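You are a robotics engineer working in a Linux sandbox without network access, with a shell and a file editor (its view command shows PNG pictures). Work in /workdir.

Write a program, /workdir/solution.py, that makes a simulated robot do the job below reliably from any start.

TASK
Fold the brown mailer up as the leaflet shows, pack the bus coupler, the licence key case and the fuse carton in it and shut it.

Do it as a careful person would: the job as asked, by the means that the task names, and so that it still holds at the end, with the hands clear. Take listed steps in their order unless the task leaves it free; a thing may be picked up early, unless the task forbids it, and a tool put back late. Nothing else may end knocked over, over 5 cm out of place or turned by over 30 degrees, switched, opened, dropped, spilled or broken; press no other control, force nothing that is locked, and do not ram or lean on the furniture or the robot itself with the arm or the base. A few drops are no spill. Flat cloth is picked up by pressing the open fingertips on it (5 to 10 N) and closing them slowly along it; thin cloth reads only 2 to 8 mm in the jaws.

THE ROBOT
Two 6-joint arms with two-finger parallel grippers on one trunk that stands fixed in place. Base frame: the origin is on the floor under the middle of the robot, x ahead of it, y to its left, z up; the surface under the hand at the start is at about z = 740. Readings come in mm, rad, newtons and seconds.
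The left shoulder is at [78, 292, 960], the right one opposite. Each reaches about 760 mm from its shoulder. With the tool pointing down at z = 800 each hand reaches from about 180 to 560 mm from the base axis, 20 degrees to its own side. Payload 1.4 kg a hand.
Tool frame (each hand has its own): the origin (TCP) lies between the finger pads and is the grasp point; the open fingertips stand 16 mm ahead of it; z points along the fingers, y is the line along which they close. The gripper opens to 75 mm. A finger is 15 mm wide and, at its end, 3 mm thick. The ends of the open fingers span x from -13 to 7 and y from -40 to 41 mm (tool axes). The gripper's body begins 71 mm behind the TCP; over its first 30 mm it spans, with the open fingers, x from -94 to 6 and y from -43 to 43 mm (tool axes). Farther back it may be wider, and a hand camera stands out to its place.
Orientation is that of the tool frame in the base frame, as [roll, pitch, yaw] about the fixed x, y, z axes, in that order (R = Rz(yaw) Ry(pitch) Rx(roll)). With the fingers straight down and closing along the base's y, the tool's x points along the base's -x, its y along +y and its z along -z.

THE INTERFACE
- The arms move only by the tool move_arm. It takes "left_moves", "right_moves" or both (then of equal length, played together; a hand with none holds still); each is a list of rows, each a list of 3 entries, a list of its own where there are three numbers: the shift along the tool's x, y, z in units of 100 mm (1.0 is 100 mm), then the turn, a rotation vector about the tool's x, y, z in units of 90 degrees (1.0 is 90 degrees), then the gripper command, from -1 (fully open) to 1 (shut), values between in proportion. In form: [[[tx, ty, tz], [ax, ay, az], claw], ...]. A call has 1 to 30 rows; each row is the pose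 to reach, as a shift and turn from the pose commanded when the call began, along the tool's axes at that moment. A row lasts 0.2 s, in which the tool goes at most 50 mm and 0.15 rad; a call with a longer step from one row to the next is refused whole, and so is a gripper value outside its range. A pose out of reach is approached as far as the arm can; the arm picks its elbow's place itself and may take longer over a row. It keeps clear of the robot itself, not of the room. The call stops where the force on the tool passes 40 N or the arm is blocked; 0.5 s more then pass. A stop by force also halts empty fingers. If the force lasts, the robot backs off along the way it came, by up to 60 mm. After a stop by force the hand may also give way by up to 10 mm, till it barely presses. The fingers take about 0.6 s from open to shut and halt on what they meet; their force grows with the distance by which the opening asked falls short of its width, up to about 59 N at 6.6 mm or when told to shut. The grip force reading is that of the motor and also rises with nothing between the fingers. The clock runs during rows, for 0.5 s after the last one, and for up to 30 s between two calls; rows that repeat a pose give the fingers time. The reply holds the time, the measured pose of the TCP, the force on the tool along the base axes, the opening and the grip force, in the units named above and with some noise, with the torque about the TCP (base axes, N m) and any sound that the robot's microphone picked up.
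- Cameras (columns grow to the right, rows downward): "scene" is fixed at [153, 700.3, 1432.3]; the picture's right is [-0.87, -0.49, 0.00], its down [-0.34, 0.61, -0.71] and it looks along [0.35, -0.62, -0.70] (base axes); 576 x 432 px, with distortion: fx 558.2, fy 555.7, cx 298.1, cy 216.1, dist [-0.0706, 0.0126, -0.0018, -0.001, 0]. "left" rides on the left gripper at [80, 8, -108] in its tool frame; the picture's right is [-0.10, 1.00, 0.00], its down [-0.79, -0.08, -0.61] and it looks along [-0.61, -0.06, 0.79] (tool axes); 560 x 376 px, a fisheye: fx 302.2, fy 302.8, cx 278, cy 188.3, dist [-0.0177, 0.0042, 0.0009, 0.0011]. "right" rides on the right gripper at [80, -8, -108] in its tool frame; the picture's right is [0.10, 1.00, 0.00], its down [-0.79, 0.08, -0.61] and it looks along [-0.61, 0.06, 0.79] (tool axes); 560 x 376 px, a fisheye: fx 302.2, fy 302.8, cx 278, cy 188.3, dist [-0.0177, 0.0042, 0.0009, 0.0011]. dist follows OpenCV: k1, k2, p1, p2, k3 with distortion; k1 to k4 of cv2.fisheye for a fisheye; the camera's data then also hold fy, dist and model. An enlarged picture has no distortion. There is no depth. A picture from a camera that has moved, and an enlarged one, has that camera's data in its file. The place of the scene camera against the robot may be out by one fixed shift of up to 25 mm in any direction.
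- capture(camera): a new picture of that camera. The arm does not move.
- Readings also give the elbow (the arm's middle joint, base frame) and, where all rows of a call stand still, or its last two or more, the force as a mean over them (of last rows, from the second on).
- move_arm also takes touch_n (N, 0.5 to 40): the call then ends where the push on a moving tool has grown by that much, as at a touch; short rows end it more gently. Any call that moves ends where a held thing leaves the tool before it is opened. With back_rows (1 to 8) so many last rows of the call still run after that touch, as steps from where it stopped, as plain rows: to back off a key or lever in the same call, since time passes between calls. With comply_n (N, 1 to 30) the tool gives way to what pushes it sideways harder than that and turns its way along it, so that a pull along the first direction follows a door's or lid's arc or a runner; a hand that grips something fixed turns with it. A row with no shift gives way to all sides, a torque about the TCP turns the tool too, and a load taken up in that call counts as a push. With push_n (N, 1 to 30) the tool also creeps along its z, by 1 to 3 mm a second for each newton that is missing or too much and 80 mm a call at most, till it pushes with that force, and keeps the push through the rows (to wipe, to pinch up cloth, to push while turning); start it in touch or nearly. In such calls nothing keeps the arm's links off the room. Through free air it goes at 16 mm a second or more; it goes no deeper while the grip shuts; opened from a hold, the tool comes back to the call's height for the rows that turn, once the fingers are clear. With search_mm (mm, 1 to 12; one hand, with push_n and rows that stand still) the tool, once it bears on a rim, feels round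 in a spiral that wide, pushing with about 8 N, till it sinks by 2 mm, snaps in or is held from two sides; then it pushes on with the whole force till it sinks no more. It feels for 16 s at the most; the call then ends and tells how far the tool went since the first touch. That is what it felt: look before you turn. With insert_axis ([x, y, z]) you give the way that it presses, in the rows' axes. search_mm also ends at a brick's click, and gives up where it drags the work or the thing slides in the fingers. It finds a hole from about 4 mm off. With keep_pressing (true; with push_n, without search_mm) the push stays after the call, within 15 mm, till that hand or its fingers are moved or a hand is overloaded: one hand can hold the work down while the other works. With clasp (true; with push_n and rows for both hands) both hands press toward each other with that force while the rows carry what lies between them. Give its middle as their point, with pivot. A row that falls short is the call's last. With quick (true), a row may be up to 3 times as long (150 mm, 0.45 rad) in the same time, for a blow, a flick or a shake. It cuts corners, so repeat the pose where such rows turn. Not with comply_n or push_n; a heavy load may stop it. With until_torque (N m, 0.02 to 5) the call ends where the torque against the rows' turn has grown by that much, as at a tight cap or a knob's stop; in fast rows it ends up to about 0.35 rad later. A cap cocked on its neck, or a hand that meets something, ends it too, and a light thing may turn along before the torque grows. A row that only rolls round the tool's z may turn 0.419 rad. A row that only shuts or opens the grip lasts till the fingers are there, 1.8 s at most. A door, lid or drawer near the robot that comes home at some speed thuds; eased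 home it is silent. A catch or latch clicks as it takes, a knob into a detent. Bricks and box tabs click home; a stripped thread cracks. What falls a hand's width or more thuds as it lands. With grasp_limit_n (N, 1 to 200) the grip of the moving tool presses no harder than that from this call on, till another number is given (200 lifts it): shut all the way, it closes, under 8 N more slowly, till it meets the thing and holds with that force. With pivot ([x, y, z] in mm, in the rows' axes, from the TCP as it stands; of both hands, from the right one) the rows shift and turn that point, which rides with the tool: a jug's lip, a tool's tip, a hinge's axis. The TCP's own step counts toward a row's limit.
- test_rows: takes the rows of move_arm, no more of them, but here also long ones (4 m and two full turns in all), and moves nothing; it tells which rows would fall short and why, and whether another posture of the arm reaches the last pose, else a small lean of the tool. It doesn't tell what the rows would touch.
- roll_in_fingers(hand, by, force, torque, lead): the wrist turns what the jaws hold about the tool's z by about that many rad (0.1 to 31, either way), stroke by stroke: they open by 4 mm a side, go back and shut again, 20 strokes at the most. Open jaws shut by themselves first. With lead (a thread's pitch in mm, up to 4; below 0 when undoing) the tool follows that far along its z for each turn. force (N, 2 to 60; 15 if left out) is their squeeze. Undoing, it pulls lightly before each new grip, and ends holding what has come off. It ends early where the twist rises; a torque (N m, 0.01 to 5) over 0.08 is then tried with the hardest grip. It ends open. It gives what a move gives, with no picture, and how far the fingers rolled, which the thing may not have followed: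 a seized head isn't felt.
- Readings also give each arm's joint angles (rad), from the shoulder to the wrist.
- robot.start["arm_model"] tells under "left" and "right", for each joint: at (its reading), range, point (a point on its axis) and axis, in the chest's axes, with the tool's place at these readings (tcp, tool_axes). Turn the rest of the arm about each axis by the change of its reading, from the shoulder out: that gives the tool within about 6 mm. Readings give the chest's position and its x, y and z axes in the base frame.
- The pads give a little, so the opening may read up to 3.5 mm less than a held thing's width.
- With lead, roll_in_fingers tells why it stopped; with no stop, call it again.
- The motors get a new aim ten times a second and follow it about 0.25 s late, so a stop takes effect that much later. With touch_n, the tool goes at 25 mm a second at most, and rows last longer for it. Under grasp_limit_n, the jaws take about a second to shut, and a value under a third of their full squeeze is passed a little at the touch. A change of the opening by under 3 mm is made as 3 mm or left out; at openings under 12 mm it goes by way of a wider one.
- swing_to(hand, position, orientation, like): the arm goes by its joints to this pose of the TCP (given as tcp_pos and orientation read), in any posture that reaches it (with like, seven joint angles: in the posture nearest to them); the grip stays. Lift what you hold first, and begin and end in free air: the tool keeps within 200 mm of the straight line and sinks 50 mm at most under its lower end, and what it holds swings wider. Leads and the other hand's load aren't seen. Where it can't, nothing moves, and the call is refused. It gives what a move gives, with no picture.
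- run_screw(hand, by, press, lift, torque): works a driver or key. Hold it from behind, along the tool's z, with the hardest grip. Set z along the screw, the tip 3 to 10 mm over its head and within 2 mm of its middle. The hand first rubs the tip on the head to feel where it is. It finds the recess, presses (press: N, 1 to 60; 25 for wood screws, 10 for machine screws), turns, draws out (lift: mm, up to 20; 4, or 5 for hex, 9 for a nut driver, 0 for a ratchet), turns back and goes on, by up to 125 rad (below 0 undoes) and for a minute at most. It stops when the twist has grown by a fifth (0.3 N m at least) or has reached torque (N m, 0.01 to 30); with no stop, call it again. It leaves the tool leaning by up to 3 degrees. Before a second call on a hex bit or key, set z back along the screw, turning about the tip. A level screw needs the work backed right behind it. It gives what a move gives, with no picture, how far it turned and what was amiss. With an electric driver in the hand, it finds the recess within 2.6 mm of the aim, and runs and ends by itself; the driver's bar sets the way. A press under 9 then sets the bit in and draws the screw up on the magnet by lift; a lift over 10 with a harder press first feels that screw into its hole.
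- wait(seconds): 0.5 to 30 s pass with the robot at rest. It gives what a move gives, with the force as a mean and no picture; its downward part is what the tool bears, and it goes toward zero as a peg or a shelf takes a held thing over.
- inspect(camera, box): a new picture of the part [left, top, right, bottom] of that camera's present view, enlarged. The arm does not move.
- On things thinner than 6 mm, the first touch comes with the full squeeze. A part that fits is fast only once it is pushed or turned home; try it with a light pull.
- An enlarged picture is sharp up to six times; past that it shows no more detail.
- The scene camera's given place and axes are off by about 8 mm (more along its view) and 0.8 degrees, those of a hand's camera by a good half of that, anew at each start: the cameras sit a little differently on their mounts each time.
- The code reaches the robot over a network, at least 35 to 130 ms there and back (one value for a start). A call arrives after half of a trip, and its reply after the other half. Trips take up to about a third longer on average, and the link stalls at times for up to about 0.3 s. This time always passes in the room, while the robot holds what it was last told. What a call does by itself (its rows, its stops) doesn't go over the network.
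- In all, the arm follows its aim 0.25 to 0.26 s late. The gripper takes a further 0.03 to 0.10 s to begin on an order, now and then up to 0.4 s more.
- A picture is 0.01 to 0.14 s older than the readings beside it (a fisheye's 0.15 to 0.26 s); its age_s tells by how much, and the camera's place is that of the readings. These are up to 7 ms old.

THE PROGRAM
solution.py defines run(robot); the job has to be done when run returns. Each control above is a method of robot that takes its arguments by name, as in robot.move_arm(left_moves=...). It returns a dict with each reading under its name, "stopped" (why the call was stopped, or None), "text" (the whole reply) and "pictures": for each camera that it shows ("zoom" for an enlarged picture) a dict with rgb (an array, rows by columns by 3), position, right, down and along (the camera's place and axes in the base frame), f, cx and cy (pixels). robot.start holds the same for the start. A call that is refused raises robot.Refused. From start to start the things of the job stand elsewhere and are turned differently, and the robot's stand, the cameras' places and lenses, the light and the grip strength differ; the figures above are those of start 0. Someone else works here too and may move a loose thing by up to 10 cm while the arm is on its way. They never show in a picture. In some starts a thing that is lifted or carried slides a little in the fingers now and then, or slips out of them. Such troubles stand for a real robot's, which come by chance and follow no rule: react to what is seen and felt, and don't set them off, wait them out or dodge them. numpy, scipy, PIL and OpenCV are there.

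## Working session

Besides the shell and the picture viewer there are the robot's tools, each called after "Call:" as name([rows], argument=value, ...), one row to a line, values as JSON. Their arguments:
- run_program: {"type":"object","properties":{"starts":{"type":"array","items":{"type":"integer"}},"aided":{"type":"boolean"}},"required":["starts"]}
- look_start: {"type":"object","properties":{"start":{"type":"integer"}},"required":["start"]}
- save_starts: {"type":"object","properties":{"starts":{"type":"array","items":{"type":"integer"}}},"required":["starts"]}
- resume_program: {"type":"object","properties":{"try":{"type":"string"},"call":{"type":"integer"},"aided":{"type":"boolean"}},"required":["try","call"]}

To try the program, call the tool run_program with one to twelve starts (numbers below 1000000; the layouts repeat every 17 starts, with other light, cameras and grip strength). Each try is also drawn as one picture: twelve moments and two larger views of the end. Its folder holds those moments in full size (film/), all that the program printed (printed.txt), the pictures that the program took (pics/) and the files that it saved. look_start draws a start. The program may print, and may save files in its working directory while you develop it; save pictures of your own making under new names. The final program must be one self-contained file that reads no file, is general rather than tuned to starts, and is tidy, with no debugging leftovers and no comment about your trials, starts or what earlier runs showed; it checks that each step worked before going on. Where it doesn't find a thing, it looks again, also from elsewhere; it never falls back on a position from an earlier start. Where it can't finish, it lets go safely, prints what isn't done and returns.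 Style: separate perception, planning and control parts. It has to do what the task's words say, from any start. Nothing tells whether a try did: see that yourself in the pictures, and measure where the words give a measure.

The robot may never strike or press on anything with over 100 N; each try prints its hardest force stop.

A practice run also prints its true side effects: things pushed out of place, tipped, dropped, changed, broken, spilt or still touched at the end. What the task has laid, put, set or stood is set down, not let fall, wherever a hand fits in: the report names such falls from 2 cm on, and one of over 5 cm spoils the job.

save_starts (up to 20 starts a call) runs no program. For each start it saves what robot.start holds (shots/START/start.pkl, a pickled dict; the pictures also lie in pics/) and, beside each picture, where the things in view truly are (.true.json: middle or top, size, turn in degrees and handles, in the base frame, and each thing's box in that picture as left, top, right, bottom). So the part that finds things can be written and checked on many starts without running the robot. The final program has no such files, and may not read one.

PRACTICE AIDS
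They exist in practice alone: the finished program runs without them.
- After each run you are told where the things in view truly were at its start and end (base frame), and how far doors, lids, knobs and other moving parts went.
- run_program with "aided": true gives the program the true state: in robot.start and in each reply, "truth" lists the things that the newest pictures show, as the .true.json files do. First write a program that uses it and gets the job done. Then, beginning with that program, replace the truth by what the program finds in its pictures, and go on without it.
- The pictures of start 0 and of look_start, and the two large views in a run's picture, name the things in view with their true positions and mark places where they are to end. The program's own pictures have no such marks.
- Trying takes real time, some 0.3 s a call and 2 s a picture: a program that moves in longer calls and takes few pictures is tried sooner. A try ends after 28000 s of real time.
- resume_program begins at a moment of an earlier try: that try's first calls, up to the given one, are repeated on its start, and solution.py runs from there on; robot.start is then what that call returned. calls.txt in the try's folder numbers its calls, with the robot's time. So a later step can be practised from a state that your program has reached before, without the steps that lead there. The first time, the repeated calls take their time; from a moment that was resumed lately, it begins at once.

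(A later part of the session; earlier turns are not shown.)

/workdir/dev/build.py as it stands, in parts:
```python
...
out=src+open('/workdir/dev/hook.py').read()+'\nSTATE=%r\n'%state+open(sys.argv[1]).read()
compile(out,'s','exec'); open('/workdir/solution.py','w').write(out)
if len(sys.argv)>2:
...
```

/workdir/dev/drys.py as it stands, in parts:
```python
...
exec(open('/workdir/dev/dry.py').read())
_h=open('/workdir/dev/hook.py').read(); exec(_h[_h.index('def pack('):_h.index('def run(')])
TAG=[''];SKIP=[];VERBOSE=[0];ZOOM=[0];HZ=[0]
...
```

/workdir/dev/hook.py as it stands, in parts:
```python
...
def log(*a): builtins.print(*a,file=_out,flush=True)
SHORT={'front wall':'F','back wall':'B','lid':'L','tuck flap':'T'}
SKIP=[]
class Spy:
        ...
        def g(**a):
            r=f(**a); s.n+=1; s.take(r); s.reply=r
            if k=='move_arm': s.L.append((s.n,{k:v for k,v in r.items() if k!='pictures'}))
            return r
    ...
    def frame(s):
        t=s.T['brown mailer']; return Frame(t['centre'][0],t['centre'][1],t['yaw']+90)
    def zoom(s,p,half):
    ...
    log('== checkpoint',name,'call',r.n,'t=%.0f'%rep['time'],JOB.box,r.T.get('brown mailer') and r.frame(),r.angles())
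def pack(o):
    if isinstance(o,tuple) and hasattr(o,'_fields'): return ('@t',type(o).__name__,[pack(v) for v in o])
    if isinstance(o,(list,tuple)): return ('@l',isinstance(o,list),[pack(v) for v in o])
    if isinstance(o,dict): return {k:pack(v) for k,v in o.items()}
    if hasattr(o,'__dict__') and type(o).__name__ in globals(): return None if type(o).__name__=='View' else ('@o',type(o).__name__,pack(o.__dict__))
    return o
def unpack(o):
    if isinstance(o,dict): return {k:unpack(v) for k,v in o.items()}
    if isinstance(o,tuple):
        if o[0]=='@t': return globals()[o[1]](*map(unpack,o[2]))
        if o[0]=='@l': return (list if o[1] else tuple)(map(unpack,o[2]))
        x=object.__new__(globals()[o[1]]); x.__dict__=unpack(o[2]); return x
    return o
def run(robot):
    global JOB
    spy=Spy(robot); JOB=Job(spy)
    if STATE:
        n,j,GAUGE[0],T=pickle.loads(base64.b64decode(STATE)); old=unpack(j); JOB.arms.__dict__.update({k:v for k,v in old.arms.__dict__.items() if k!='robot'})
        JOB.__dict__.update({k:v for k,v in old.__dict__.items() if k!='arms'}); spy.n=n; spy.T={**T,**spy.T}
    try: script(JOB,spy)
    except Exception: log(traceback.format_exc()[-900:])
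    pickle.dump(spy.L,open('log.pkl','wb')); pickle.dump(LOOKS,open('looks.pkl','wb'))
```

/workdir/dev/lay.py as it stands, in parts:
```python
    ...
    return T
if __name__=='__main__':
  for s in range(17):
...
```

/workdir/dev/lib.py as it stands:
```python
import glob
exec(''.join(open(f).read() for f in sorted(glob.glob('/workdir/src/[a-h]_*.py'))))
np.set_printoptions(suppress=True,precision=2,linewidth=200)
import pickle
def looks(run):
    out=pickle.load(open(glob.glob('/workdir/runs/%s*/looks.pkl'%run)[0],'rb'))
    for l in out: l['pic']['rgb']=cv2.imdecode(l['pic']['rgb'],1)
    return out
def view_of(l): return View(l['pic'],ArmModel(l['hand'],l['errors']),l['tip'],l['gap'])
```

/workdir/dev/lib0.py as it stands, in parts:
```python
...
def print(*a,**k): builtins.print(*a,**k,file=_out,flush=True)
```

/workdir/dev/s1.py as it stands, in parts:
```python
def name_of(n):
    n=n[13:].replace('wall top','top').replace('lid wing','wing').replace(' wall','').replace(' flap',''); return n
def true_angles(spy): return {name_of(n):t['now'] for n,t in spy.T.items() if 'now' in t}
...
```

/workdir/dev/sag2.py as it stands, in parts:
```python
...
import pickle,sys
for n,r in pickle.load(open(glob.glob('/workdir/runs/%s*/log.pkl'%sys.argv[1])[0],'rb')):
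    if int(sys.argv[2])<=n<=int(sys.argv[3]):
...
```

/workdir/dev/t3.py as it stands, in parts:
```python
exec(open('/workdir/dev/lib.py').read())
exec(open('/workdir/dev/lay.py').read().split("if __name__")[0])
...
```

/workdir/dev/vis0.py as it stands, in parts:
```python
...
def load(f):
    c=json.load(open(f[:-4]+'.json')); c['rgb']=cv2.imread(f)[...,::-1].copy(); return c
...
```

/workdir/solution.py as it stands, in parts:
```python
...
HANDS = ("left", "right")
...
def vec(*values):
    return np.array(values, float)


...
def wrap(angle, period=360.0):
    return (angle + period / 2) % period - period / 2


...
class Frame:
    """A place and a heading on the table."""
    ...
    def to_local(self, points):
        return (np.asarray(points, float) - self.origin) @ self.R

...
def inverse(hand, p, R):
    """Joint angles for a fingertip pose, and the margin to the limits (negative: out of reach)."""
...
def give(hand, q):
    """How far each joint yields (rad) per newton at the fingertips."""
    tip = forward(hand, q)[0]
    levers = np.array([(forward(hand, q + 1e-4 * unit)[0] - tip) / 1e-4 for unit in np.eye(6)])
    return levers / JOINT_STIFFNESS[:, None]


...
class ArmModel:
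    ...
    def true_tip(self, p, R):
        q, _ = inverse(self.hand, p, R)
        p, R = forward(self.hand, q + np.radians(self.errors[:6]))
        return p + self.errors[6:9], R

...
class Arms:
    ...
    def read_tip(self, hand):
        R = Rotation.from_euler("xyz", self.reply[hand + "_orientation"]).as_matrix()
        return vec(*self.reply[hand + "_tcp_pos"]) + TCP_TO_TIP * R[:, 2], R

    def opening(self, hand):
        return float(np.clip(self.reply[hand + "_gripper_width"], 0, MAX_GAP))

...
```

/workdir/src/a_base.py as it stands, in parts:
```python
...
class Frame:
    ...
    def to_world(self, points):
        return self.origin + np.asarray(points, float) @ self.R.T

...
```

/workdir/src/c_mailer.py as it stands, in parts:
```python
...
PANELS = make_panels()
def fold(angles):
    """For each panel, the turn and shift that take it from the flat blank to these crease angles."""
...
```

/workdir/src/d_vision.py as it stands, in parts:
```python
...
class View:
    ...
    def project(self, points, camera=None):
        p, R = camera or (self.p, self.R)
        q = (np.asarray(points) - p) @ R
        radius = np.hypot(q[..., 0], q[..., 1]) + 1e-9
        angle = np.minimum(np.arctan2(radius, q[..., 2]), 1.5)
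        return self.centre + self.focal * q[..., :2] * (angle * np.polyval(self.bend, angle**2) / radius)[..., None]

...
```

```bash
cd /workdir/dev; cat > lg.py <<'E'
"""lg.py RUN_startS from to [checkpoint for gauge]: tips in the true box frame and crease angles per move"""
import sys
exec(open('/workdir/dev/lib.py').read())
_h=open('/workdir/dev/hook.py').read(); exec(_h[_h.index('def pack('):_h.index('def run(')])
np.set_printoptions(precision=0)
d=glob.glob('/workdir/runs/%s*'%sys.argv[1])[0]; a,b=int(sys.argv[2]),int(sys.argv[3]); only=sys.argv[4].split(',') if len(sys.argv)>4 else None
cps=sorted(glob.glob(d+'/cp_*.pkl'))
if cps: n,j,G,T=pickle.load(open(cps[0],'rb')); models=unpack(j).arms.models
else:
    import re,base64
    n,j,G,T=pickle.loads(base64.b64decode(re.search(r"STATE='([^']*)'",open(d+'/solution.py').read()).group(1))); models=unpack(j).arms.models
SHORT={'front wall':'F','back wall':'B','lid':'L','tuck flap':'T'}
f=None; f0=None; prev={}
for n,r in pickle.load(open(d+'/log.pkl','rb')):
    T={t['name']:t for t in r.get('truth',[])}
    if 'brown mailer' in T: t=T['brown mailer']; f=Frame(t['centre'][0]+G[0],t['centre'][1]+G[1],t['yaw']+90+G[2]); tilt=t['tilt']
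    if not a<=n<=b: continue
    f0=f0 or f; s=''
    for h in HANDS:
        R=Rotation.from_euler('xyz',r[h+'_orientation']).as_matrix(); p=vec(*r[h+'_tcp_pos'])+16*R[:,2]
        tip=models[h].true_tip(p,R)[0]; q=inverse(h,p,R)[0]; F=np.linalg.lstsq(give(h,q),r['cmd'][h]-q,rcond=None)[0]
        if np.linalg.norm(f0.to_local(tip)[:2])<300: s+=' %s%s F%s g%.0f'%(h[0],f0.to_local(tip).astype(int),np.round(f0.R.T@F).astype(int),r[h+'_gripper_width'])
    ang=' '.join('%s=%.0f'%(k,t['now']) for k,t in sorted((SHORT.get(n_[13:],''.join(w[0] for w in n_.split()[2:])),t) for n_,t in T.items() if 'now' in t) if (abs(t['now'])>1.5 and not only) or (only and k in only))
    snd=[w for w in ('click','thud','stopped') if w in r['text']]
    print(n,s.replace('[ ','[').replace('  ',' ').replace('  ',' '),'|',ang,'|',f0.to_local(f.origin)[:2].astype(int),'%.0f'%wrap(f.yaw-f0.yaw),'tilt %s'%tilt if tilt else '',*snd)
E
python3 lg.py 078_start0 371 446 L,T,B,rlw,llw; python3 lg.py 078_start10 392 425 L,T,B,rlw,llw
```

```text
371  l[51 176 145] F[0 -1 0] g50 | B=84 L=-2 T=-1 llw=-0 | [0 0] 0 
372  l[52 64 131] F[0 -2 -1] g50 | B=84 L=-2 T=-1 llw=-0 rlw=0 | [0 0] 0 
373  l[53 64 130] F[0 -2 -1] g2 | B=84 L=7 T=-1 llw=-0 rlw=0 | [-5  1] 0 
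374  l[52 64 130] F[1 -2 -1] g2 r[ 96 -173 156] F[1 0 1] g51 | B=84 L=7 T=-1 llw=-0 rlw=0 | [-5  1] 0 
375  l[52 64 130] F[1 -2 -1] g2 r[ 97 -121 123] F[2 1 0] g51 | B=84 L=7 T=-1 llw=-0 rlw=0 | [-5  1] 0 
376  l[50 64 130] F[1 -2 -2] g2 r[36 -42 125] F[1 2 0] g25 | B=84 L=5 T=-1 llw=1 rlw=148 | [-9  1] -1 
378  l[50 64 130] F[1 -2 -2] g2 r[ 40 -103 124] F[1 0 1] g52 | L=5 T=-1 llw=1 rlw=86 | [-8  1] -1 
379  l[50 64 130] F[1 -2 -2] g2 r[ 40 -161 165] F[1 0 0] g52 | B=84 L=5 T=-1 llw=1 rlw=86 | [-8  1] -1 
380  l[50 64 130] F[1 -2 -2] g2 r[ 71 -118 215] F[0 0 1] g0 | B=84 L=5 T=-1 llw=0 rlw=86 | [-8  1] -1 
381  l[50 64 130] F[1 -2 -2] g2 r[69 -39 219] F[0 0 0] g0 | B=84 L=5 T=-1 llw=0 rlw=86 | [-8  1] -1 
382  l[50 64 130] F[1 -2 -2] g2 r[49 -39 214] F[-1 -1 2] g0 | B=84 L=6 T=5 llw=1 rlw=86 | [-8  1] -1 
383  l[49 63 131] F[1 -2 -2] g2 r[43 -41 215] F[-2 -1 3] g0 | B=84 L=6 T=7 llw=1 rlw=86 | [-11   0] -2 tilt 1
384  l[48 62 132] F[1 -2 -2] g2 r[39 -41 217] F[-2 0 3] g0 | B=84 L=5 T=9 llw=1 rlw=86 | [-12  -1] -2 tilt 1
385  l[48 61 132] F[1 -1 -2] g2 r[34 -41 216] F[-2 0 2] g0 | B=84 L=5 T=12 llw=2 rlw=86 | [-12  -2] -3 tilt 1
386  l[46 61 131] F[2 -1 -2] g2 r[27 -42 215] F[-3 1 0] g0 | B=85 L=5 T=17 llw=2 rlw=86 | [-14  -1] -3 tilt 1
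387  l[45 62 130] F[2 -1 -1] g2 r[20 -41 210] F[-3 3 -2] g0 | B=85 L=5 T=26 llw=2 rlw=86 | [-15   0] -3 tilt 1
388  l[45 62 130] F[2 -2 -1] g2 r[14 -36 201] F[-3 3 -4] g0 | B=85 L=5 T=38 llw=2 rlw=86 | [-15   0] -3 tilt 1
389  l[45 61 130] F[1 -1 -1] g2 r[16 -33 194] F[-2 2 -6] g0 | B=85 L=5 T=45 llw=2 rlw=86 | [-15   0] -3 
390  l[46 61 130] F[1 -1 -1] g2 r[18 -34 188] F[-2 1 -6] g0 | B=85 L=5 T=50 llw=2 rlw=86 | [-15   0] -3 
391  l[46 61 130] F[1 -1 -1] g2 r[23 -34 183] F[-1 1 -7] g0 | B=85 L=5 T=51 llw=2 rlw=86 | [-15   0] -3 
392  l[46 61 130] F[1 -1 -1] g2 r[24 -34 182] F[-1 1 -7] g0 | B=85 L=5 T=52 llw=2 rlw=86 | [-15   0] -3 
394  l[45 60 130] F[2 -1 -1] g2 r[23 -37 210] F[0 0 1] g0 | B=86 L=4 T=28 llw=2 rlw=86 | [-15  -1] -2 
395  l[45 60 130] F[2 -1 -1] g2 r[ 23 -149 208] F[0 0 2] g0 | B=86 L=4 T=28 llw=2 rlw=86 | [-15  -1] -2 
396  l[45 61 130] F[2 -1 -1] g2 | B=86 L=4 T=28 llw=2 rlw=86 | [-15  -1] -2 
397  l[48 61 131] F[1 -1 -1] g40 | B=86 L=2 T=28 llw=1 rlw=86 | [-15  -1] -2 
398  l[51 170 126] F[1 -1 -1] g40 | B=86 L=2 T=28 llw=1 rlw=86 | [-15  -1] -2 
399  | llw=1 rlw=86 | [-15  -1] -2 
400  l[-19 145 217] F[1 0 -2] g75 | B=86 L=2 T=28 llw=1 rlw=86 | [-15  -1] -2 
402  l[-56 206 201] F[0 0 -1] g75 | L=2 T=28 llw=1 | [-15  -1] -2 
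404  l[13 235 192] F[0 -1 -1] g75 | L=2 T=28 llw=1 | [-15  -1] -2 
406  | llw=1 rlw=86 | [-15  -1] -2 
407  r[-92 -151 160] F[0 1 -1] g60 | B=86 L=2 T=28 rlw=86 | [-15  -1] -2 
408  r[-84 -50 46] F[0 1 -1] g60 | B=86 L=2 rlw=86 | [-15  -1] -2 
409  r[-73 -51 45] F[0 1 0] g2 | B=86 L=1 rlw=86 | [-16   0] -1 
410  r[-75 -53 43] F[ 0 0 -15] g2 | B=86 L=1 rlw=86 | [-16   0] -1 
411  l[90 169 159] F[1 -1 0] g52 r[-75 -53 43] F[ 0 0 -15] g2 | B=86 L=1 llw=1 rlw=86 | [-16   0] -1 
412  l[89 113 127] F[1 0 0] g52 r[-75 -53 43] F[ 0 0 -14] g2 | B=86 llw=1 rlw=86 | [-16   0] -1 
413  l[26 39 129] F[1 -3 0] g24 r[-75 -53 43] F[ 0 0 -15] g2 | L=-1 T=28 llw=151 rlw=86 | [-17   0] -1 
415  l[32 100 127] F[0 0 0] g52 r[-75 -53 43] F[ 0 0 -15] g2 | llw=89 rlw=86 | [-17   0] -1 
416  l[33 157 165] F[0 1 0] g52 r[-75 -53 43] F[ 0 0 -15] g2 | B=90 L=-0 llw=89 rlw=86 | [-17   0] -1 
417  l[34 157 165] F[0 1 1] g52 r[-73 -51 45] F[0 0 -1] g2 | B=90 L=-0 llw=89 rlw=86 | [-17   0] -1 
418  l[34 157 165] F[0 1 0] g52 r[-85 -56 40] F[0 0 1] g46 | B=90 L=-0 llw=89 rlw=86 | [-17   0] -1 
419  l[34 157 165] F[0 1 0] g52 r[-92 -154 159] F[0 1 0] g46 | T=28 llw=89 rlw=86 | [-17   0] -1 
420  l[34 157 165] F[0 1 1] g52 | B=90 L=-0 T=28 llw=89 rlw=86 | [-17   0] -1 
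421  | llw=89 rlw=86 | [-17   0] -1 
422  r[-39 -134 213] F[0 0 0] g75 | B=90 L=-0 T=28 llw=89 rlw=86 | [-17   0] -1 
424  r[-77 -193 200] F[0 1 -1] g75 | B=90 L=-0 T=28 rlw=86 | [-17   0] -1 
426  r[-10 -223 189] F[0 0 0] g75 | B=90 L=-0 T=28 rlw=86 | [-17   0] -1 
428  | llw=89 rlw=86 | [-17   0] -1 
429  r[29 -80 230] F[0 1 0] g55 | B=90 L=-0 T=28 llw=89 rlw=86 | [-17   0] -1 
430  r[30 -20 214] F[0 0 0] g55 | B=90 L=-0 T=28 llw=89 rlw=86 | [-17   0] -1 
431  r[19 -23 179] F[0 0 2] g61 | B=90 L=-0 T=28 llw=89 rlw=86 | [-17   0] -1 
432  r[14 -23 169] F[0 0 2] g61 | B=90 L=-0 T=28 llw=89 rlw=86 | [-17   0] -1 
433  r[ 5 -22 157] F[0 0 2] g58 | B=90 L=1 T=28 llw=89 rlw=86 | [-17   0] -1 
434  r[ 1 -20 151] F[-1 0 1] g52 | B=90 L=5 T=28 llw=89 rlw=86 | [-17   0] -1 
435  r[-11 -22 143] F[-1 0 1] g49 | B=90 L=6 T=28 llw=89 rlw=86 | [-29   0] -4 
436  r[-15 -20 141] F[-1 1 -2] g46 | B=90 L=7 T=28 llw=89 rlw=86 | [-31   0] -5 
437  r[-17 -19 137] F[-1 2 -7] g46 | B=90 L=9 T=35 llw=89 rlw=86 | [-31   0] -5 
438  r[-20 -17 131] F[ 1 5 -13] g47 | B=90 L=12 T=44 llw=89 rlw=86 | [-31   0] -5 
439  r[-20 -15 123] F[ 3 5 -14] g48 | B=90 L=15 T=53 llw=89 rlw=86 | [-30   0] -4 
440  r[-19 -15 117] F[ 2 4 -14] g48 | B=90 L=29 T=53 llw=89 rlw=87 | [-30   0] -4 tilt 7
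441  r[-16 -15 110] F[ 1 4 -11] g48 | B=90 L=44 T=51 llw=89 rlw=88 | [-28   0] -4 tilt 15
442  r[-22 -15 104] F[ 1 3 -11] g52 | B=83 L=44 T=48 llw=89 rlw=88 | [-19   1] -3 tilt 1
443  l[-42 105 181] F[0 -1 0] g0 r[-22 -15 104] F[ 1 3 -11] g52 | B=83 L=44 T=48 llw=89 rlw=88 | [-19   1] -3 tilt 1
444  l[-28 55 130] F[ 2 -10 -6] g0 r[-19 -24 101] F[ 0 4 -10] g54 | L=49 T=43 llw=89 rlw=88 | [-13  -7] -4 tilt 1
445  l[-45 54 97] F[0 0 0] g0 r[-21 -25 95] F[0 0 0] g51 | L=64 T=11 llw=89 rlw=89 | [  1 -11] -6  stopped
392  l[50 173 145] F[-1 0 1] g50 | B=84 L=0 T=-2 llw=-0 | [0 0] 0 
393  l[51 65 121] F[0 0 0] g50 | B=84 L=0 T=-2 llw=-0 rlw=-0 | [0 0] 0 
394  l[51 64 123] F[0 0 0] g2 | B=84 L=5 T=-1 llw=-0 rlw=-0 | [-5  1] 0 
395  l[51 64 123] F[0 0 0] g2 r[101 -175 158] F[1 1 0] g52 | B=84 L=5 T=-1 llw=-0 rlw=-0 | [-5  2] -1 
396  l[51 64 123] F[0 0 0] g2 r[ 98 -118 126] F[0 0 0] g52 | B=84 L=5 T=-1 llw=-0 rlw=-0 | [-5  2] -1 
397  l[48 65 122] F[1 -1 0] g2 r[38 -42 129] F[0 2 0] g24 | B=84 L=4 T=-1 llw=1 rlw=150 | [-10   4] -1 
399  l[48 65 122] F[1 -1 0] g2 r[ 44 -103 126] F[0 0 0] g52 | B=84 L=4 T=-1 llw=1 rlw=88 | [-9  4] -1 
400  l[49 65 122] F[1 -1 0] g2 r[ 43 -161 162] F[0 -1 0] g52 | B=84 L=4 T=-1 llw=1 rlw=88 | [-9  4] -1 
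401  l[48 65 122] F[1 -1 0] g2 r[ 73 -119 219] F[0 0 0] g0 | B=84 L=4 T=-1 llw=1 rlw=88 | [-9  4] -1 
402  l[48 65 122] F[1 -1 0] g2 r[73 -39 223] F[0 1 -1] g0 | B=84 L=4 T=-1 llw=1 rlw=88 | [-9  4] -1 
403  l[48 65 122] F[1 -1 0] g2 r[52 -41 216] F[-1 -1 1] g0 | B=84 L=4 T=6 llw=1 rlw=88 | [-9  3] -1 
404  l[48 64 122] F[1 0 0] g2 r[44 -43 216] F[-2 0 1] g0 | B=84 L=5 T=9 llw=2 rlw=88 | [-11   2] -2 
405  l[48 63 123] F[1 0 0] g2 r[40 -42 217] F[-2 0 1] g0 | B=84 L=5 T=11 llw=2 rlw=88 | [-11   2] -3 
406  l[47 63 123] F[1 0 0] g2 r[35 -42 216] F[-3 1 1] g0 | B=84 L=5 T=14 llw=3 rlw=88 | [-12   1] -3 tilt 1
407  l[46 63 122] F[1 0 0] g2 r[28 -42 215] F[-3 2 -1] g0 | B=84 L=5 T=21 llw=3 rlw=88 | [-13   2] -4 tilt 1
408  l[46 64 122] F[1 0 0] g2 r[19 -39 210] F[-4 3 -3] g0 | B=84 L=6 T=31 llw=3 rlw=88 | [-14   3] -4 
409  l[46 64 122] F[1 0 0] g2 r[ 8 -34 197] F[-3 2 -4] g0 | B=84 L=6 T=56 llw=3 rlw=88 | [-14   3] -4 
410  l[45 64 122] F[1 0 0] g2 r[-4 -35 176] F[0 1 -4] g0 | B=84 L=5 T=90 llw=3 rlw=88 | [-15   2] -3 
411  l[46 64 122] F[1 0 0] g2 r[-10 -41 158] F[1 0 -3] g0 | B=84 L=5 T=110 llw=3 rlw=88 | [-14   2] -2 
412  l[48 64 122] F[1 0 0] g2 r[-3 -43 154] F[2 1 -2] g0 | B=84 L=5 T=114 llw=2 rlw=88 | [-11   1] -2 
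413  l[50 64 122] F[0 0 0] g2 r[ 0 -42 155] F[2 1 -2] g0 | B=84 L=5 T=113 llw=2 rlw=88 | [-8  1] -1 
415  l[50 64 122] F[0 0 0] g2 r[23 -39 213] F[0 0 0] g0 | B=84 L=5 T=66 llw=1 rlw=88 | [-8  1] -1 
416  l[50 64 122] F[0 0 0] g2 r[ 26 -149 209] F[0 -1 1] g0 | B=84 L=5 T=66 llw=1 rlw=88 | [-8  1] -1 
417  l[50 64 122] F[1 0 0] g2 | B=84 L=5 T=66 llw=1 rlw=88 | [-8  1] -1 
418  l[50 64 122] F[0 0 0] g40 | B=84 L=4 T=66 llw=1 rlw=88 | [-8  1] -1 
419  l[52 168 126] F[0 0 0] g40 | B=84 L=4 T=66 llw=1 rlw=88 | [-8  1] -1 
420  | llw=1 | [-8  1] -1 
421  l[-19 105 214] F[0 0 0] g75 | B=84 L=4 T=66 llw=1 rlw=88 | [-8  1] -1 
423  l[-56 165 199] F[0 0 1] g75 | B=84 L=4 T=66 llw=1 rlw=88 | [-8  1] -1 
425  l[13 194 190] F[0 0 0] g75 | B=84 L=4 T=66 llw=1 rlw=88 | [-8  1] -1 
```

```bash
cd /workdir/dev; python3 lg.py 078_start10 283 315 F,B,row,rwt,riw,rbe,rfe; python3 lg.py 078_start0 256 284 F,B,row,rwt,riw,rbe,rfe
```

```text
283  l[-58 40 43] F[ 1 0 -14] g2 r[ 87 -148 67] F[0 1 0] g0 | B=84 F=88 rbe=86 riw=1 rwt=1 | [0 0] 0 
284  l[-58 40 43] F[ 1 0 -14] g2 r[89 -61 34] F[1 0 0] g0 | B=84 F=88 rbe=86 row=0 | [0 0] 0 
285  l[-58 40 43] F[ 1 0 -14] g2 r[87 -59 37] F[-1 -1 0] g0 | B=91 F=90 rbe=86 row=0 | [0 0] 0 tilt 2
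286  l[-58 40 43] F[ 1 0 -14] g2 r[ 88 -147 62] F[0 -1 1] g0 | B=91 F=90 rbe=86 riw=1 rwt=1 | [0 0] 0 tilt 2
287  l[-58 39 43] F[ 1 0 -14] g2 r[-25 -272 79] F[0 0 0] g0 | B=91 F=90 rfe=90 riw=1 | [0 0] 0 tilt 2
288  l[-55 51 56] F[0 0 2] g2 r[-25 -271 79] F[0 0 0] g0 | B=91 F=88 rfe=90 riw=1 | [-1  4] 0 tilt 11
289  l[-55 51 55] F[0 1 2] g2 r[-24 -252 30] F[1 1 -1] g0 | B=91 F=88 riw=1 rwt=1 | [-1  4] 0 tilt 11
290  l[-55 51 55] F[0 0 2] g2 r[-26 -208 28] F[1 1 0] g0 | B=91 F=88 riw=1 row=0 rwt=1 | [-1  4] 0 tilt 11
291  l[-57 41 43] F[ 1 0 -14] g2 r[-26 -208 28] F[1 1 -1] g0 | B=91 F=88 riw=6 row=12 rwt=7 | [0 3] 1 
292  l[-56 47 43] F[ 1 -2 -15] g2 r[-15 -111 93] F[-1 9 2] g0 | F=88 rfe=90 riw=-14 row=76 rwt=-11 | [ 4 12] 3 
293  l[-55 70 42] F[ 1 -6 -19] g2 r[-10 -63 70] F[10 4 -25] g29 | F=87 rbe=98 rfe=105 riw=2 row=91 rwt=90 | [ 7 38] 5 
294  l[-40 70 42] F[-1 -6 -17] g3 r[57 -44 72] F[2 -1 -8] g30 | F=84 rbe=95 rfe=96 riw=8 row=90 rwt=92 | [28 44] 10 
295  l[-40 70 42] F[-1 -6 -17] g3 r[60 -65 71] F[0 0 -7] g13 | F=84 rbe=87 rfe=84 riw=5 row=64 rwt=99 | [28 44] 10 
296  l[-41 70 42] F[-1 -6 -17] g2 r[49 -84 54] F[0 2 -6] g0 | F=84 rbe=87 rfe=79 riw=6 row=31 rwt=113 | [27 42] 9 
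297  l[-41 70 42] F[-1 -5 -16] g2 r[ 19 -107 6] F[ 2 2 -18] g0 | F=84 rbe=94 rfe=94 riw=8 row=-0 rwt=158 | [26 41] 8 
298  l[-41 70 42] F[-1 -5 -16] g2 r[ 19 -113 7] F[ 2 3 -19] g12 | F=84 rbe=94 rfe=94 riw=8 row=-0 rwt=158 | [26 41] 8 
299  l[-41 69 42] F[-1 -5 -16] g2 r[28 -90 32] F[0 1 -1] g13 | F=84 rbe=87 rfe=90 riw=4 row=4 rwt=144 | [26 41] 8 
300  l[-41 69 42] F[-1 -5 -16] g2 r[29 -87 32] F[1 1 -2] g0 | F=84 rbe=87 rfe=90 riw=4 row=4 rwt=141 | [25 40] 8 
301  l[-41 69 42] F[-1 -5 -16] g2 r[ 18 -108 5] F[ 2 2 -22] g0 | F=84 rbe=94 rfe=94 riw=8 row=-0 rwt=158 | [25 40] 7 
302  l[-41 69 42] F[-1 -5 -16] g2 r[ 18 -115 6] F[ 2 3 -23] g12 | F=84 rbe=95 rfe=95 riw=8 row=-0 rwt=158 | [25 40] 7 
303  l[-41 69 42] F[-1 -5 -16] g2 r[30 -90 32] F[0 1 0] g13 | F=84 rbe=87 rfe=90 riw=4 row=4 rwt=145 | [25 40] 7 
304  l[-41 69 42] F[-1 -5 -16] g2 r[31 -85 32] F[0 1 -1] g0 | F=84 rbe=87 rfe=90 riw=4 row=4 rwt=142 | [25 40] 7 
256  l[-56 41 45] F[ 0 -1 -15] g2 r[ 86 -150 65] F[2 2 0] g0 | B=85 F=87 rbe=87 riw=1 rwt=1 | [0 0] 0 
257  l[-56 41 45] F[ 0 -1 -15] g2 r[87 -64 30] F[2 2 0] g0 | B=85 F=87 rbe=87 row=0 | [0 0] 0 
258  l[-56 41 45] F[ 0 0 -15] g2 r[85 -63 35] F[2 2 0] g0 | B=91 F=90 rbe=87 rfe=90 row=0 | [ 0 -1] 0 tilt 3
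259  l[-56 41 45] F[ 0 0 -15] g2 r[ 85 -147 61] F[1 0 1] g0 | B=91 F=89 rbe=87 riw=1 rwt=1 | [ 0 -1] 0 tilt 1
260  l[-56 41 45] F[ 0 0 -15] g2 r[-25 -272 81] F[1 1 -1] g0 | B=91 F=88 rfe=90 riw=1 | [ 0 -1] 0 tilt 1
261  l[-55 51 57] F[0 0 1] g2 r[-25 -272 80] F[1 1 0] g0 | B=91 F=88 rfe=90 riw=1 | [-1  3] 1 tilt 11
262  l[-55 51 57] F[0 -1 1] g2 r[-24 -256 30] F[2 4 -2] g0 | B=91 F=88 riw=1 rwt=1 | [-1  3] 1 tilt 11
263  l[-55 51 57] F[0 -1 1] g2 r[-26 -211 26] F[3 4 -2] g0 | B=91 F=88 riw=1 row=0 rwt=1 | [-1  3] 1 tilt 11
264  l[-55 43 45] F[ 0 -1 -15] g2 r[-27 -211 26] F[2 3 -1] g0 | B=91 F=88 riw=6 row=11 rwt=6 | [0 3] 0 
265  l[-55 43 45] F[ 0 -1 -15] g2 r[-26 -93 111] F[2 3 1] g0 | F=88 rfe=90 riw=6 row=83 rwt=6 | [0 3] 0 
266  l[-55 43 45] F[ 0 -1 -15] g2 r[-15 -72 31] F[0 0 -3] g29 | F=88 rbe=90 rfe=90 riw=57 row=90 rwt=98 | [0 3] 1 
267  l[-55 42 45] F[ 0 -1 -15] g2 r[19 -73 26] F[2 -1 -1] g29 | B=91 F=87 rbe=89 rfe=90 riw=62 row=89 rwt=98 | [1 3] 1 
268  l[-55 43 45] F[ 0 -1 -15] g2 r[21 -78 27] F[1 -1 1] g13 | B=91 F=87 rbe=90 rfe=90 riw=105 row=90 rwt=70 | [2 4] 2 
269  l[-55 43 45] F[ 0 -1 -15] g2 r[21 -78 27] F[2 -1 0] g13 | F=87 rbe=90 rfe=90 riw=106 row=90 rwt=70 | [2 4] 2 
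270  l[-54 42 45] F[ 0 -1 -15] g2 r[20 -80 17] F[ 7 0 -24] g13 | B=91 F=87 rbe=90 rfe=90 riw=107 row=90 rwt=69 | [2 4] 2 
271  l[-54 42 45] F[ 0 -1 -15] g2 r[20 -80 17] F[ 7 0 -24] g13 | B=91 F=87 rbe=90 rfe=90 riw=107 row=90 rwt=69 | [2 4] 2 
272  l[-55 42 45] F[ 0 -1 -15] g2 r[23 -79 24] F[-2 -1 4] g12 | F=89 rbe=90 rfe=90 riw=108 row=90 rwt=69 | [2 4] 2 tilt 2
273  l[-55 42 45] F[ 0 -1 -15] g2 r[23 -80 24] F[-1 -1 3] g9 | F=89 rbe=90 rfe=90 riw=111 row=90 rwt=69 | [2 4] 2 tilt 2
274  l[-54 42 45] F[ 0 -1 -15] g2 r[17 -84 9] F[ 4 0 -24] g9 | B=91 F=87 rbe=90 rfe=90 riw=89 row=90 rwt=92 | [2 4] 2  click
275  l[-54 42 45] F[ 0 -1 -15] g2 r[17 -83 10] F[ 5 0 -25] g13 | B=91 F=87 rbe=90 rfe=89 riw=87 row=90 rwt=92 | [2 4] 2 
276  l[-55 42 45] F[ 0 -1 -15] g2 r[23 -81 23] F[-1 -1 2] g14 | F=88 rbe=90 rfe=89 riw=90 row=90 rwt=90 | [2 4] 2 
277  l[-55 42 45] F[ 0 -1 -15] g2 r[24 -83 23] F[-1 -1 2] g30 | F=87 rbe=90 rfe=89 riw=90 row=90 rwt=90 | [2 4] 2 
278  l[-55 42 45] F[ 0 -1 -15] g2 r[-51 -83 114] F[-1 0 1] g30 | B=91 F=87 rfe=89 riw=90 row=90 rwt=90 | [2 4] 2 
279  l[-55 42 45] F[ 0 -1 -15] g2 | B=91 F=87 rfe=89 riw=90 | [2 4] 1 
280  l[-52 40 48] F[0 0 -1] g2 | B=91 F=87 rfe=89 riw=90 | [2 4] 1 
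281  l[-62 43 44] F[0 0 0] g45 | B=91 F=87 rfe=89 riw=90 | [2 3] 1 
282  l[-69 142 160] F[0 0 0] g45 | B=91 F=87 rwt=90 | [2 3] 1 
283  | rfe=89 row=90 rwt=90 | [2 3] 1 
284  r[-17 -136 214] F[0 0 0] g75 | B=91 F=87 rbe=90 rfe=89 riw=90 row=90 rwt=90 | [2 3] 1 Traceback (most recent call last):
  File "/workdir/dev/lg.py", line 21, in <module>
    tip=models[h].true_tip(p,R)[0]; q=inverse(h,p,R)[0]; F=np.linalg.lstsq(give(h,q),r['cmd'][h]-q,rcond=None)[0]
                                                                                     ~^^^^^^^
KeyError: 'cmd'
```

```bash
cd /workdir/dev; sed -i "s/    if not a<=n<=b: continue/    if not a<=n<=b or 'cmd' not in r: continue/" lg.py; python3 lg.py 078_start4 98 108; python3 lg.py 078_start10 118 128;  python3 lg.py 078_start0 86 96
cat > t5.py <<'E'
exec(open('/workdir/dev/lib.py').read())
import sys,time
def name_of(n): return n[13:].replace('wall top','top').replace('lid wing','wing').replace(' wall','').replace(' flap','')
def truth(l):
    t=l['T']['brown mailer']; g=l['gauge']
    return Frame(t['centre'][0]+g[0],t['centre'][1]+g[1],t['yaw']+90+g[2]),{**dict.fromkeys(PANELS,0.),**{name_of(n):t['now'] for n,t in l['T'].items() if 'now' in t}}
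def overlay(v,rgb,box,angles,col=(255,255,0),im=None):
    im=rgb.copy() if im is None else im
    for name,(R,t) in fold(angles).items():
        o=np.array(PANELS[name].outline,float); o=np.vstack([np.linspace(a,b,6) for a,b in zip(o,np.roll(o,-1,0))])
        cv2.polylines(im,[np.round(v.project(box.to_world(np.column_stack([o,np.full(len(o),1.5)])@R.T+t))*16).astype(np.int32)],True,col,1,cv2.LINE_AA,4)
    return im
def grid(ims,cols,fn,sc=1):
    ims=[cv2.resize(i,None,fx=sc,fy=sc,interpolation=cv2.INTER_AREA) for i in ims]; ims+=[0*ims[0]]*(-len(ims)%cols)
    cv2.imwrite(fn,np.vstack([np.hstack(ims[i:i+cols]) for i in range(0,len(ims),cols)])[...,::-1])
if __name__=='__main__':
    L=[l for l in looks(sys.argv[1]) if l['tag'] in sys.argv[2].split(',')]; ims=[]
    for l in L:
        im=overlay(view_of(l),l['pic']['rgb'],*truth(l)); cv2.putText(im,l['tag'],(5,15),0,.5,(255,255,255)); ims.append(im)
    grid(ims,3,'/workdir/tmp/a.png',.8)
E
python3 t5.py 078_start0 back,front,rbe,ears
```

```text
98  r[-128 0 124] F[-1 1 1] g0 |  | [0 0] 0 
99  r[-28 0 16] F[1 0 0] g0 |  | [0 0] 0 
100  r[-31 0 0] F[ 1 0 -15] g0 |  | [0 0] 0 
101  l[299 -1 102] F[0 -1 -1] g0 r[-30 0 0] F[ 1 0 -15] g0 |  | [0 0] 0 
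102  l[295 0 13] F[0 0 -1] g0 r[-30 0 0] F[ 1 0 -15] g0 |  | [0 0] 0 
103  l[295 -3 -1] F[0 0 -5] g0 r[-30 0 0] F[ 1 0 -15] g0 |  | [0 0] 0 
104  l[287 -2 0] F[-3 0 -6] g0 r[-30 0 0] F[ 1 0 -15] g0 |  | [0 0] 0 
105  l[271 2 60] F[0 1 0] g0 r[-30 0 0] F[ 1 0 -15] g0 |  | [0 0] 0 
106  l[112 0 70] F[0 0 0] g0 r[-30 0 0] F[ 1 0 -15] g0 |  | [0 0] 0 
107  l[8 9 3] F[-2 -1 -3] g0 r[-30 0 0] F[ 1 0 -15] g0 |  | [0 0] 0 
118  r[-130 -1 128] F[2 0 -1] g0 |  | [0 0] 0 
119  r[-30 0 17] F[2 0 -1] g0 |  | [0 0] 0 
120  r[-32 0 -1] F[ 1 0 -15] g0 |  | [0 0] 0 
121  l[299 0 102] F[0 0 -1] g0 r[-32 0 -1] F[ 1 0 -15] g0 |  | [0 0] 0 
122  l[294 0 12] F[0 0 0] g0 r[-32 0 -1] F[ 1 0 -15] g0 |  | [0 0] 0 
123  l[295 -4 -1] F[0 0 -5] g0 r[-32 0 -1] F[ 1 0 -15] g0 |  | [0 0] 0 
124  l[287 -2 -1] F[-3 0 -6] g0 r[-32 0 -1] F[ 1 0 -15] g0 |  | [0 0] 0 
125  l[274 2 57] F[0 1 1] g0 r[-32 0 -1] F[ 1 0 -15] g0 | B=9 L=8 T=3 | [0 0] 0 
126  l[119 -4 68] F[-5 -1 0] g0 r[-33 0 -1] F[ 2 0 -16] g0 | B=42 L=14 | [-1 -1] -1 
127  l[9 1 28] F[-13 -4 -14] g0 r[-33 0 -1] F[ 2 0 -16] g0 | B=144 L=-2 lbe=-18 rbe=-18 | [-1 -1] -1 
86  r[-130 -1 127] F[2 0 -1] g0 |  | [0 0] 0 
87  r[-29 0 16] F[1 0 -1] g0 |  | [0 0] 0 
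88  r[-32 0 0] F[ 1 0 -16] g0 |  | [0 0] 0 
89  l[299 1 101] F[0 0 -1] g0 r[-31 0 0] F[ 1 0 -16] g0 |  | [0 0] 0 
90  l[295 0 13] F[0 0 -1] g0 r[-31 0 0] F[ 1 0 -16] g0 |  | [0 0] 0 
91  l[296 -4 -2] F[0 0 -5] g0 r[-31 0 0] F[ 1 0 -16] g0 |  | [0 0] 0 
92  l[287 -3 -1] F[-3 0 -6] g0 r[-31 0 0] F[ 1 0 -16] g0 |  | [0 0] 0 
93  l[274 3 57] F[0 1 1] g0 r[-31 0 0] F[ 1 0 -16] g0 | B=9 L=8 T=3 | [0 0] 0 
94  l[118 -4 68] F[-5 -1 0] g0 r[-32 1 0] F[ 2 0 -16] g0 | B=42 L=15 | [-1  0] -1 
95  l[8 1 27] F[-14 -3 -16] g0 r[-33 0 0] F[ 2 0 -16] g0 | B=146 L=-6 lbe=-24 rbe=-24 | [-1  0] -1 
```

View /workdir/tmp/a.png

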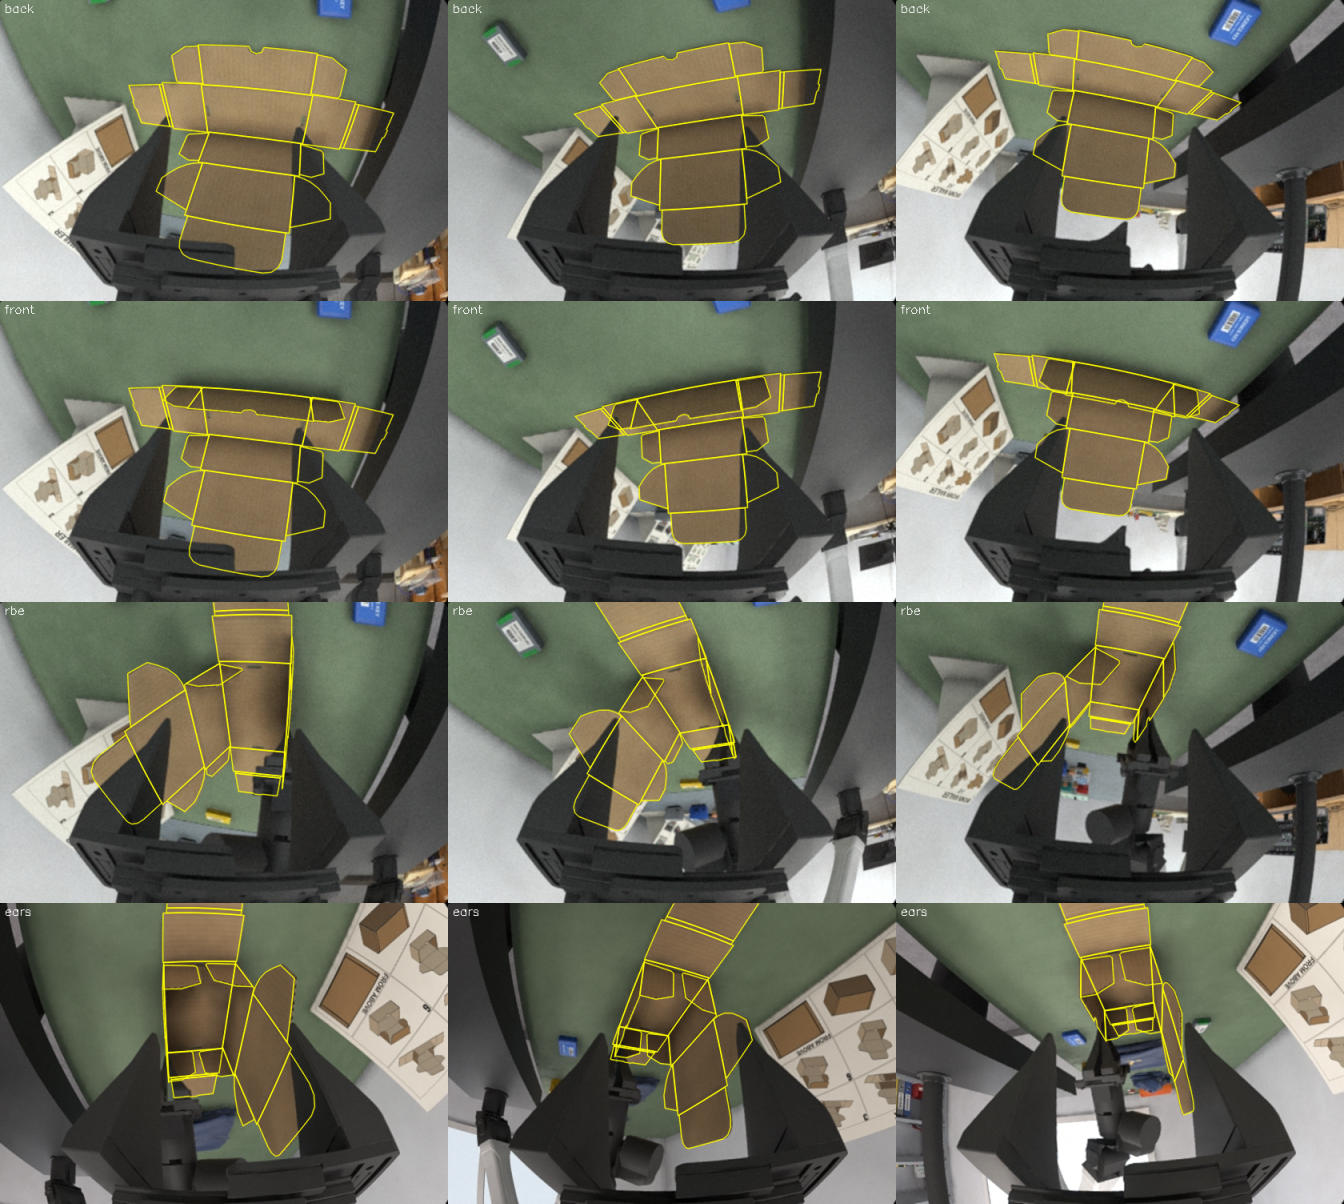

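```bash
cd /workdir/dev; cat > t6.py <<'E'
exec(open('/workdir/dev/t5.py').read().split("if __name__")[0])
L=[l for l in looks(sys.argv[1]) if l['tag'] in sys.argv[2].split(',')]; ims=[]
for l in L:
    im=l['pic']['rgb'][:300,90:470].copy(); cv2.putText(im,l['tag'],(5,15),0,.5,(255,255,255)); ims.append(im)
grid(ims,3,'/workdir/tmp/a.png',1.1)
E
python3 t6.py 078_start0 ears,left,in2,flaps
```

```text
(no output)
```

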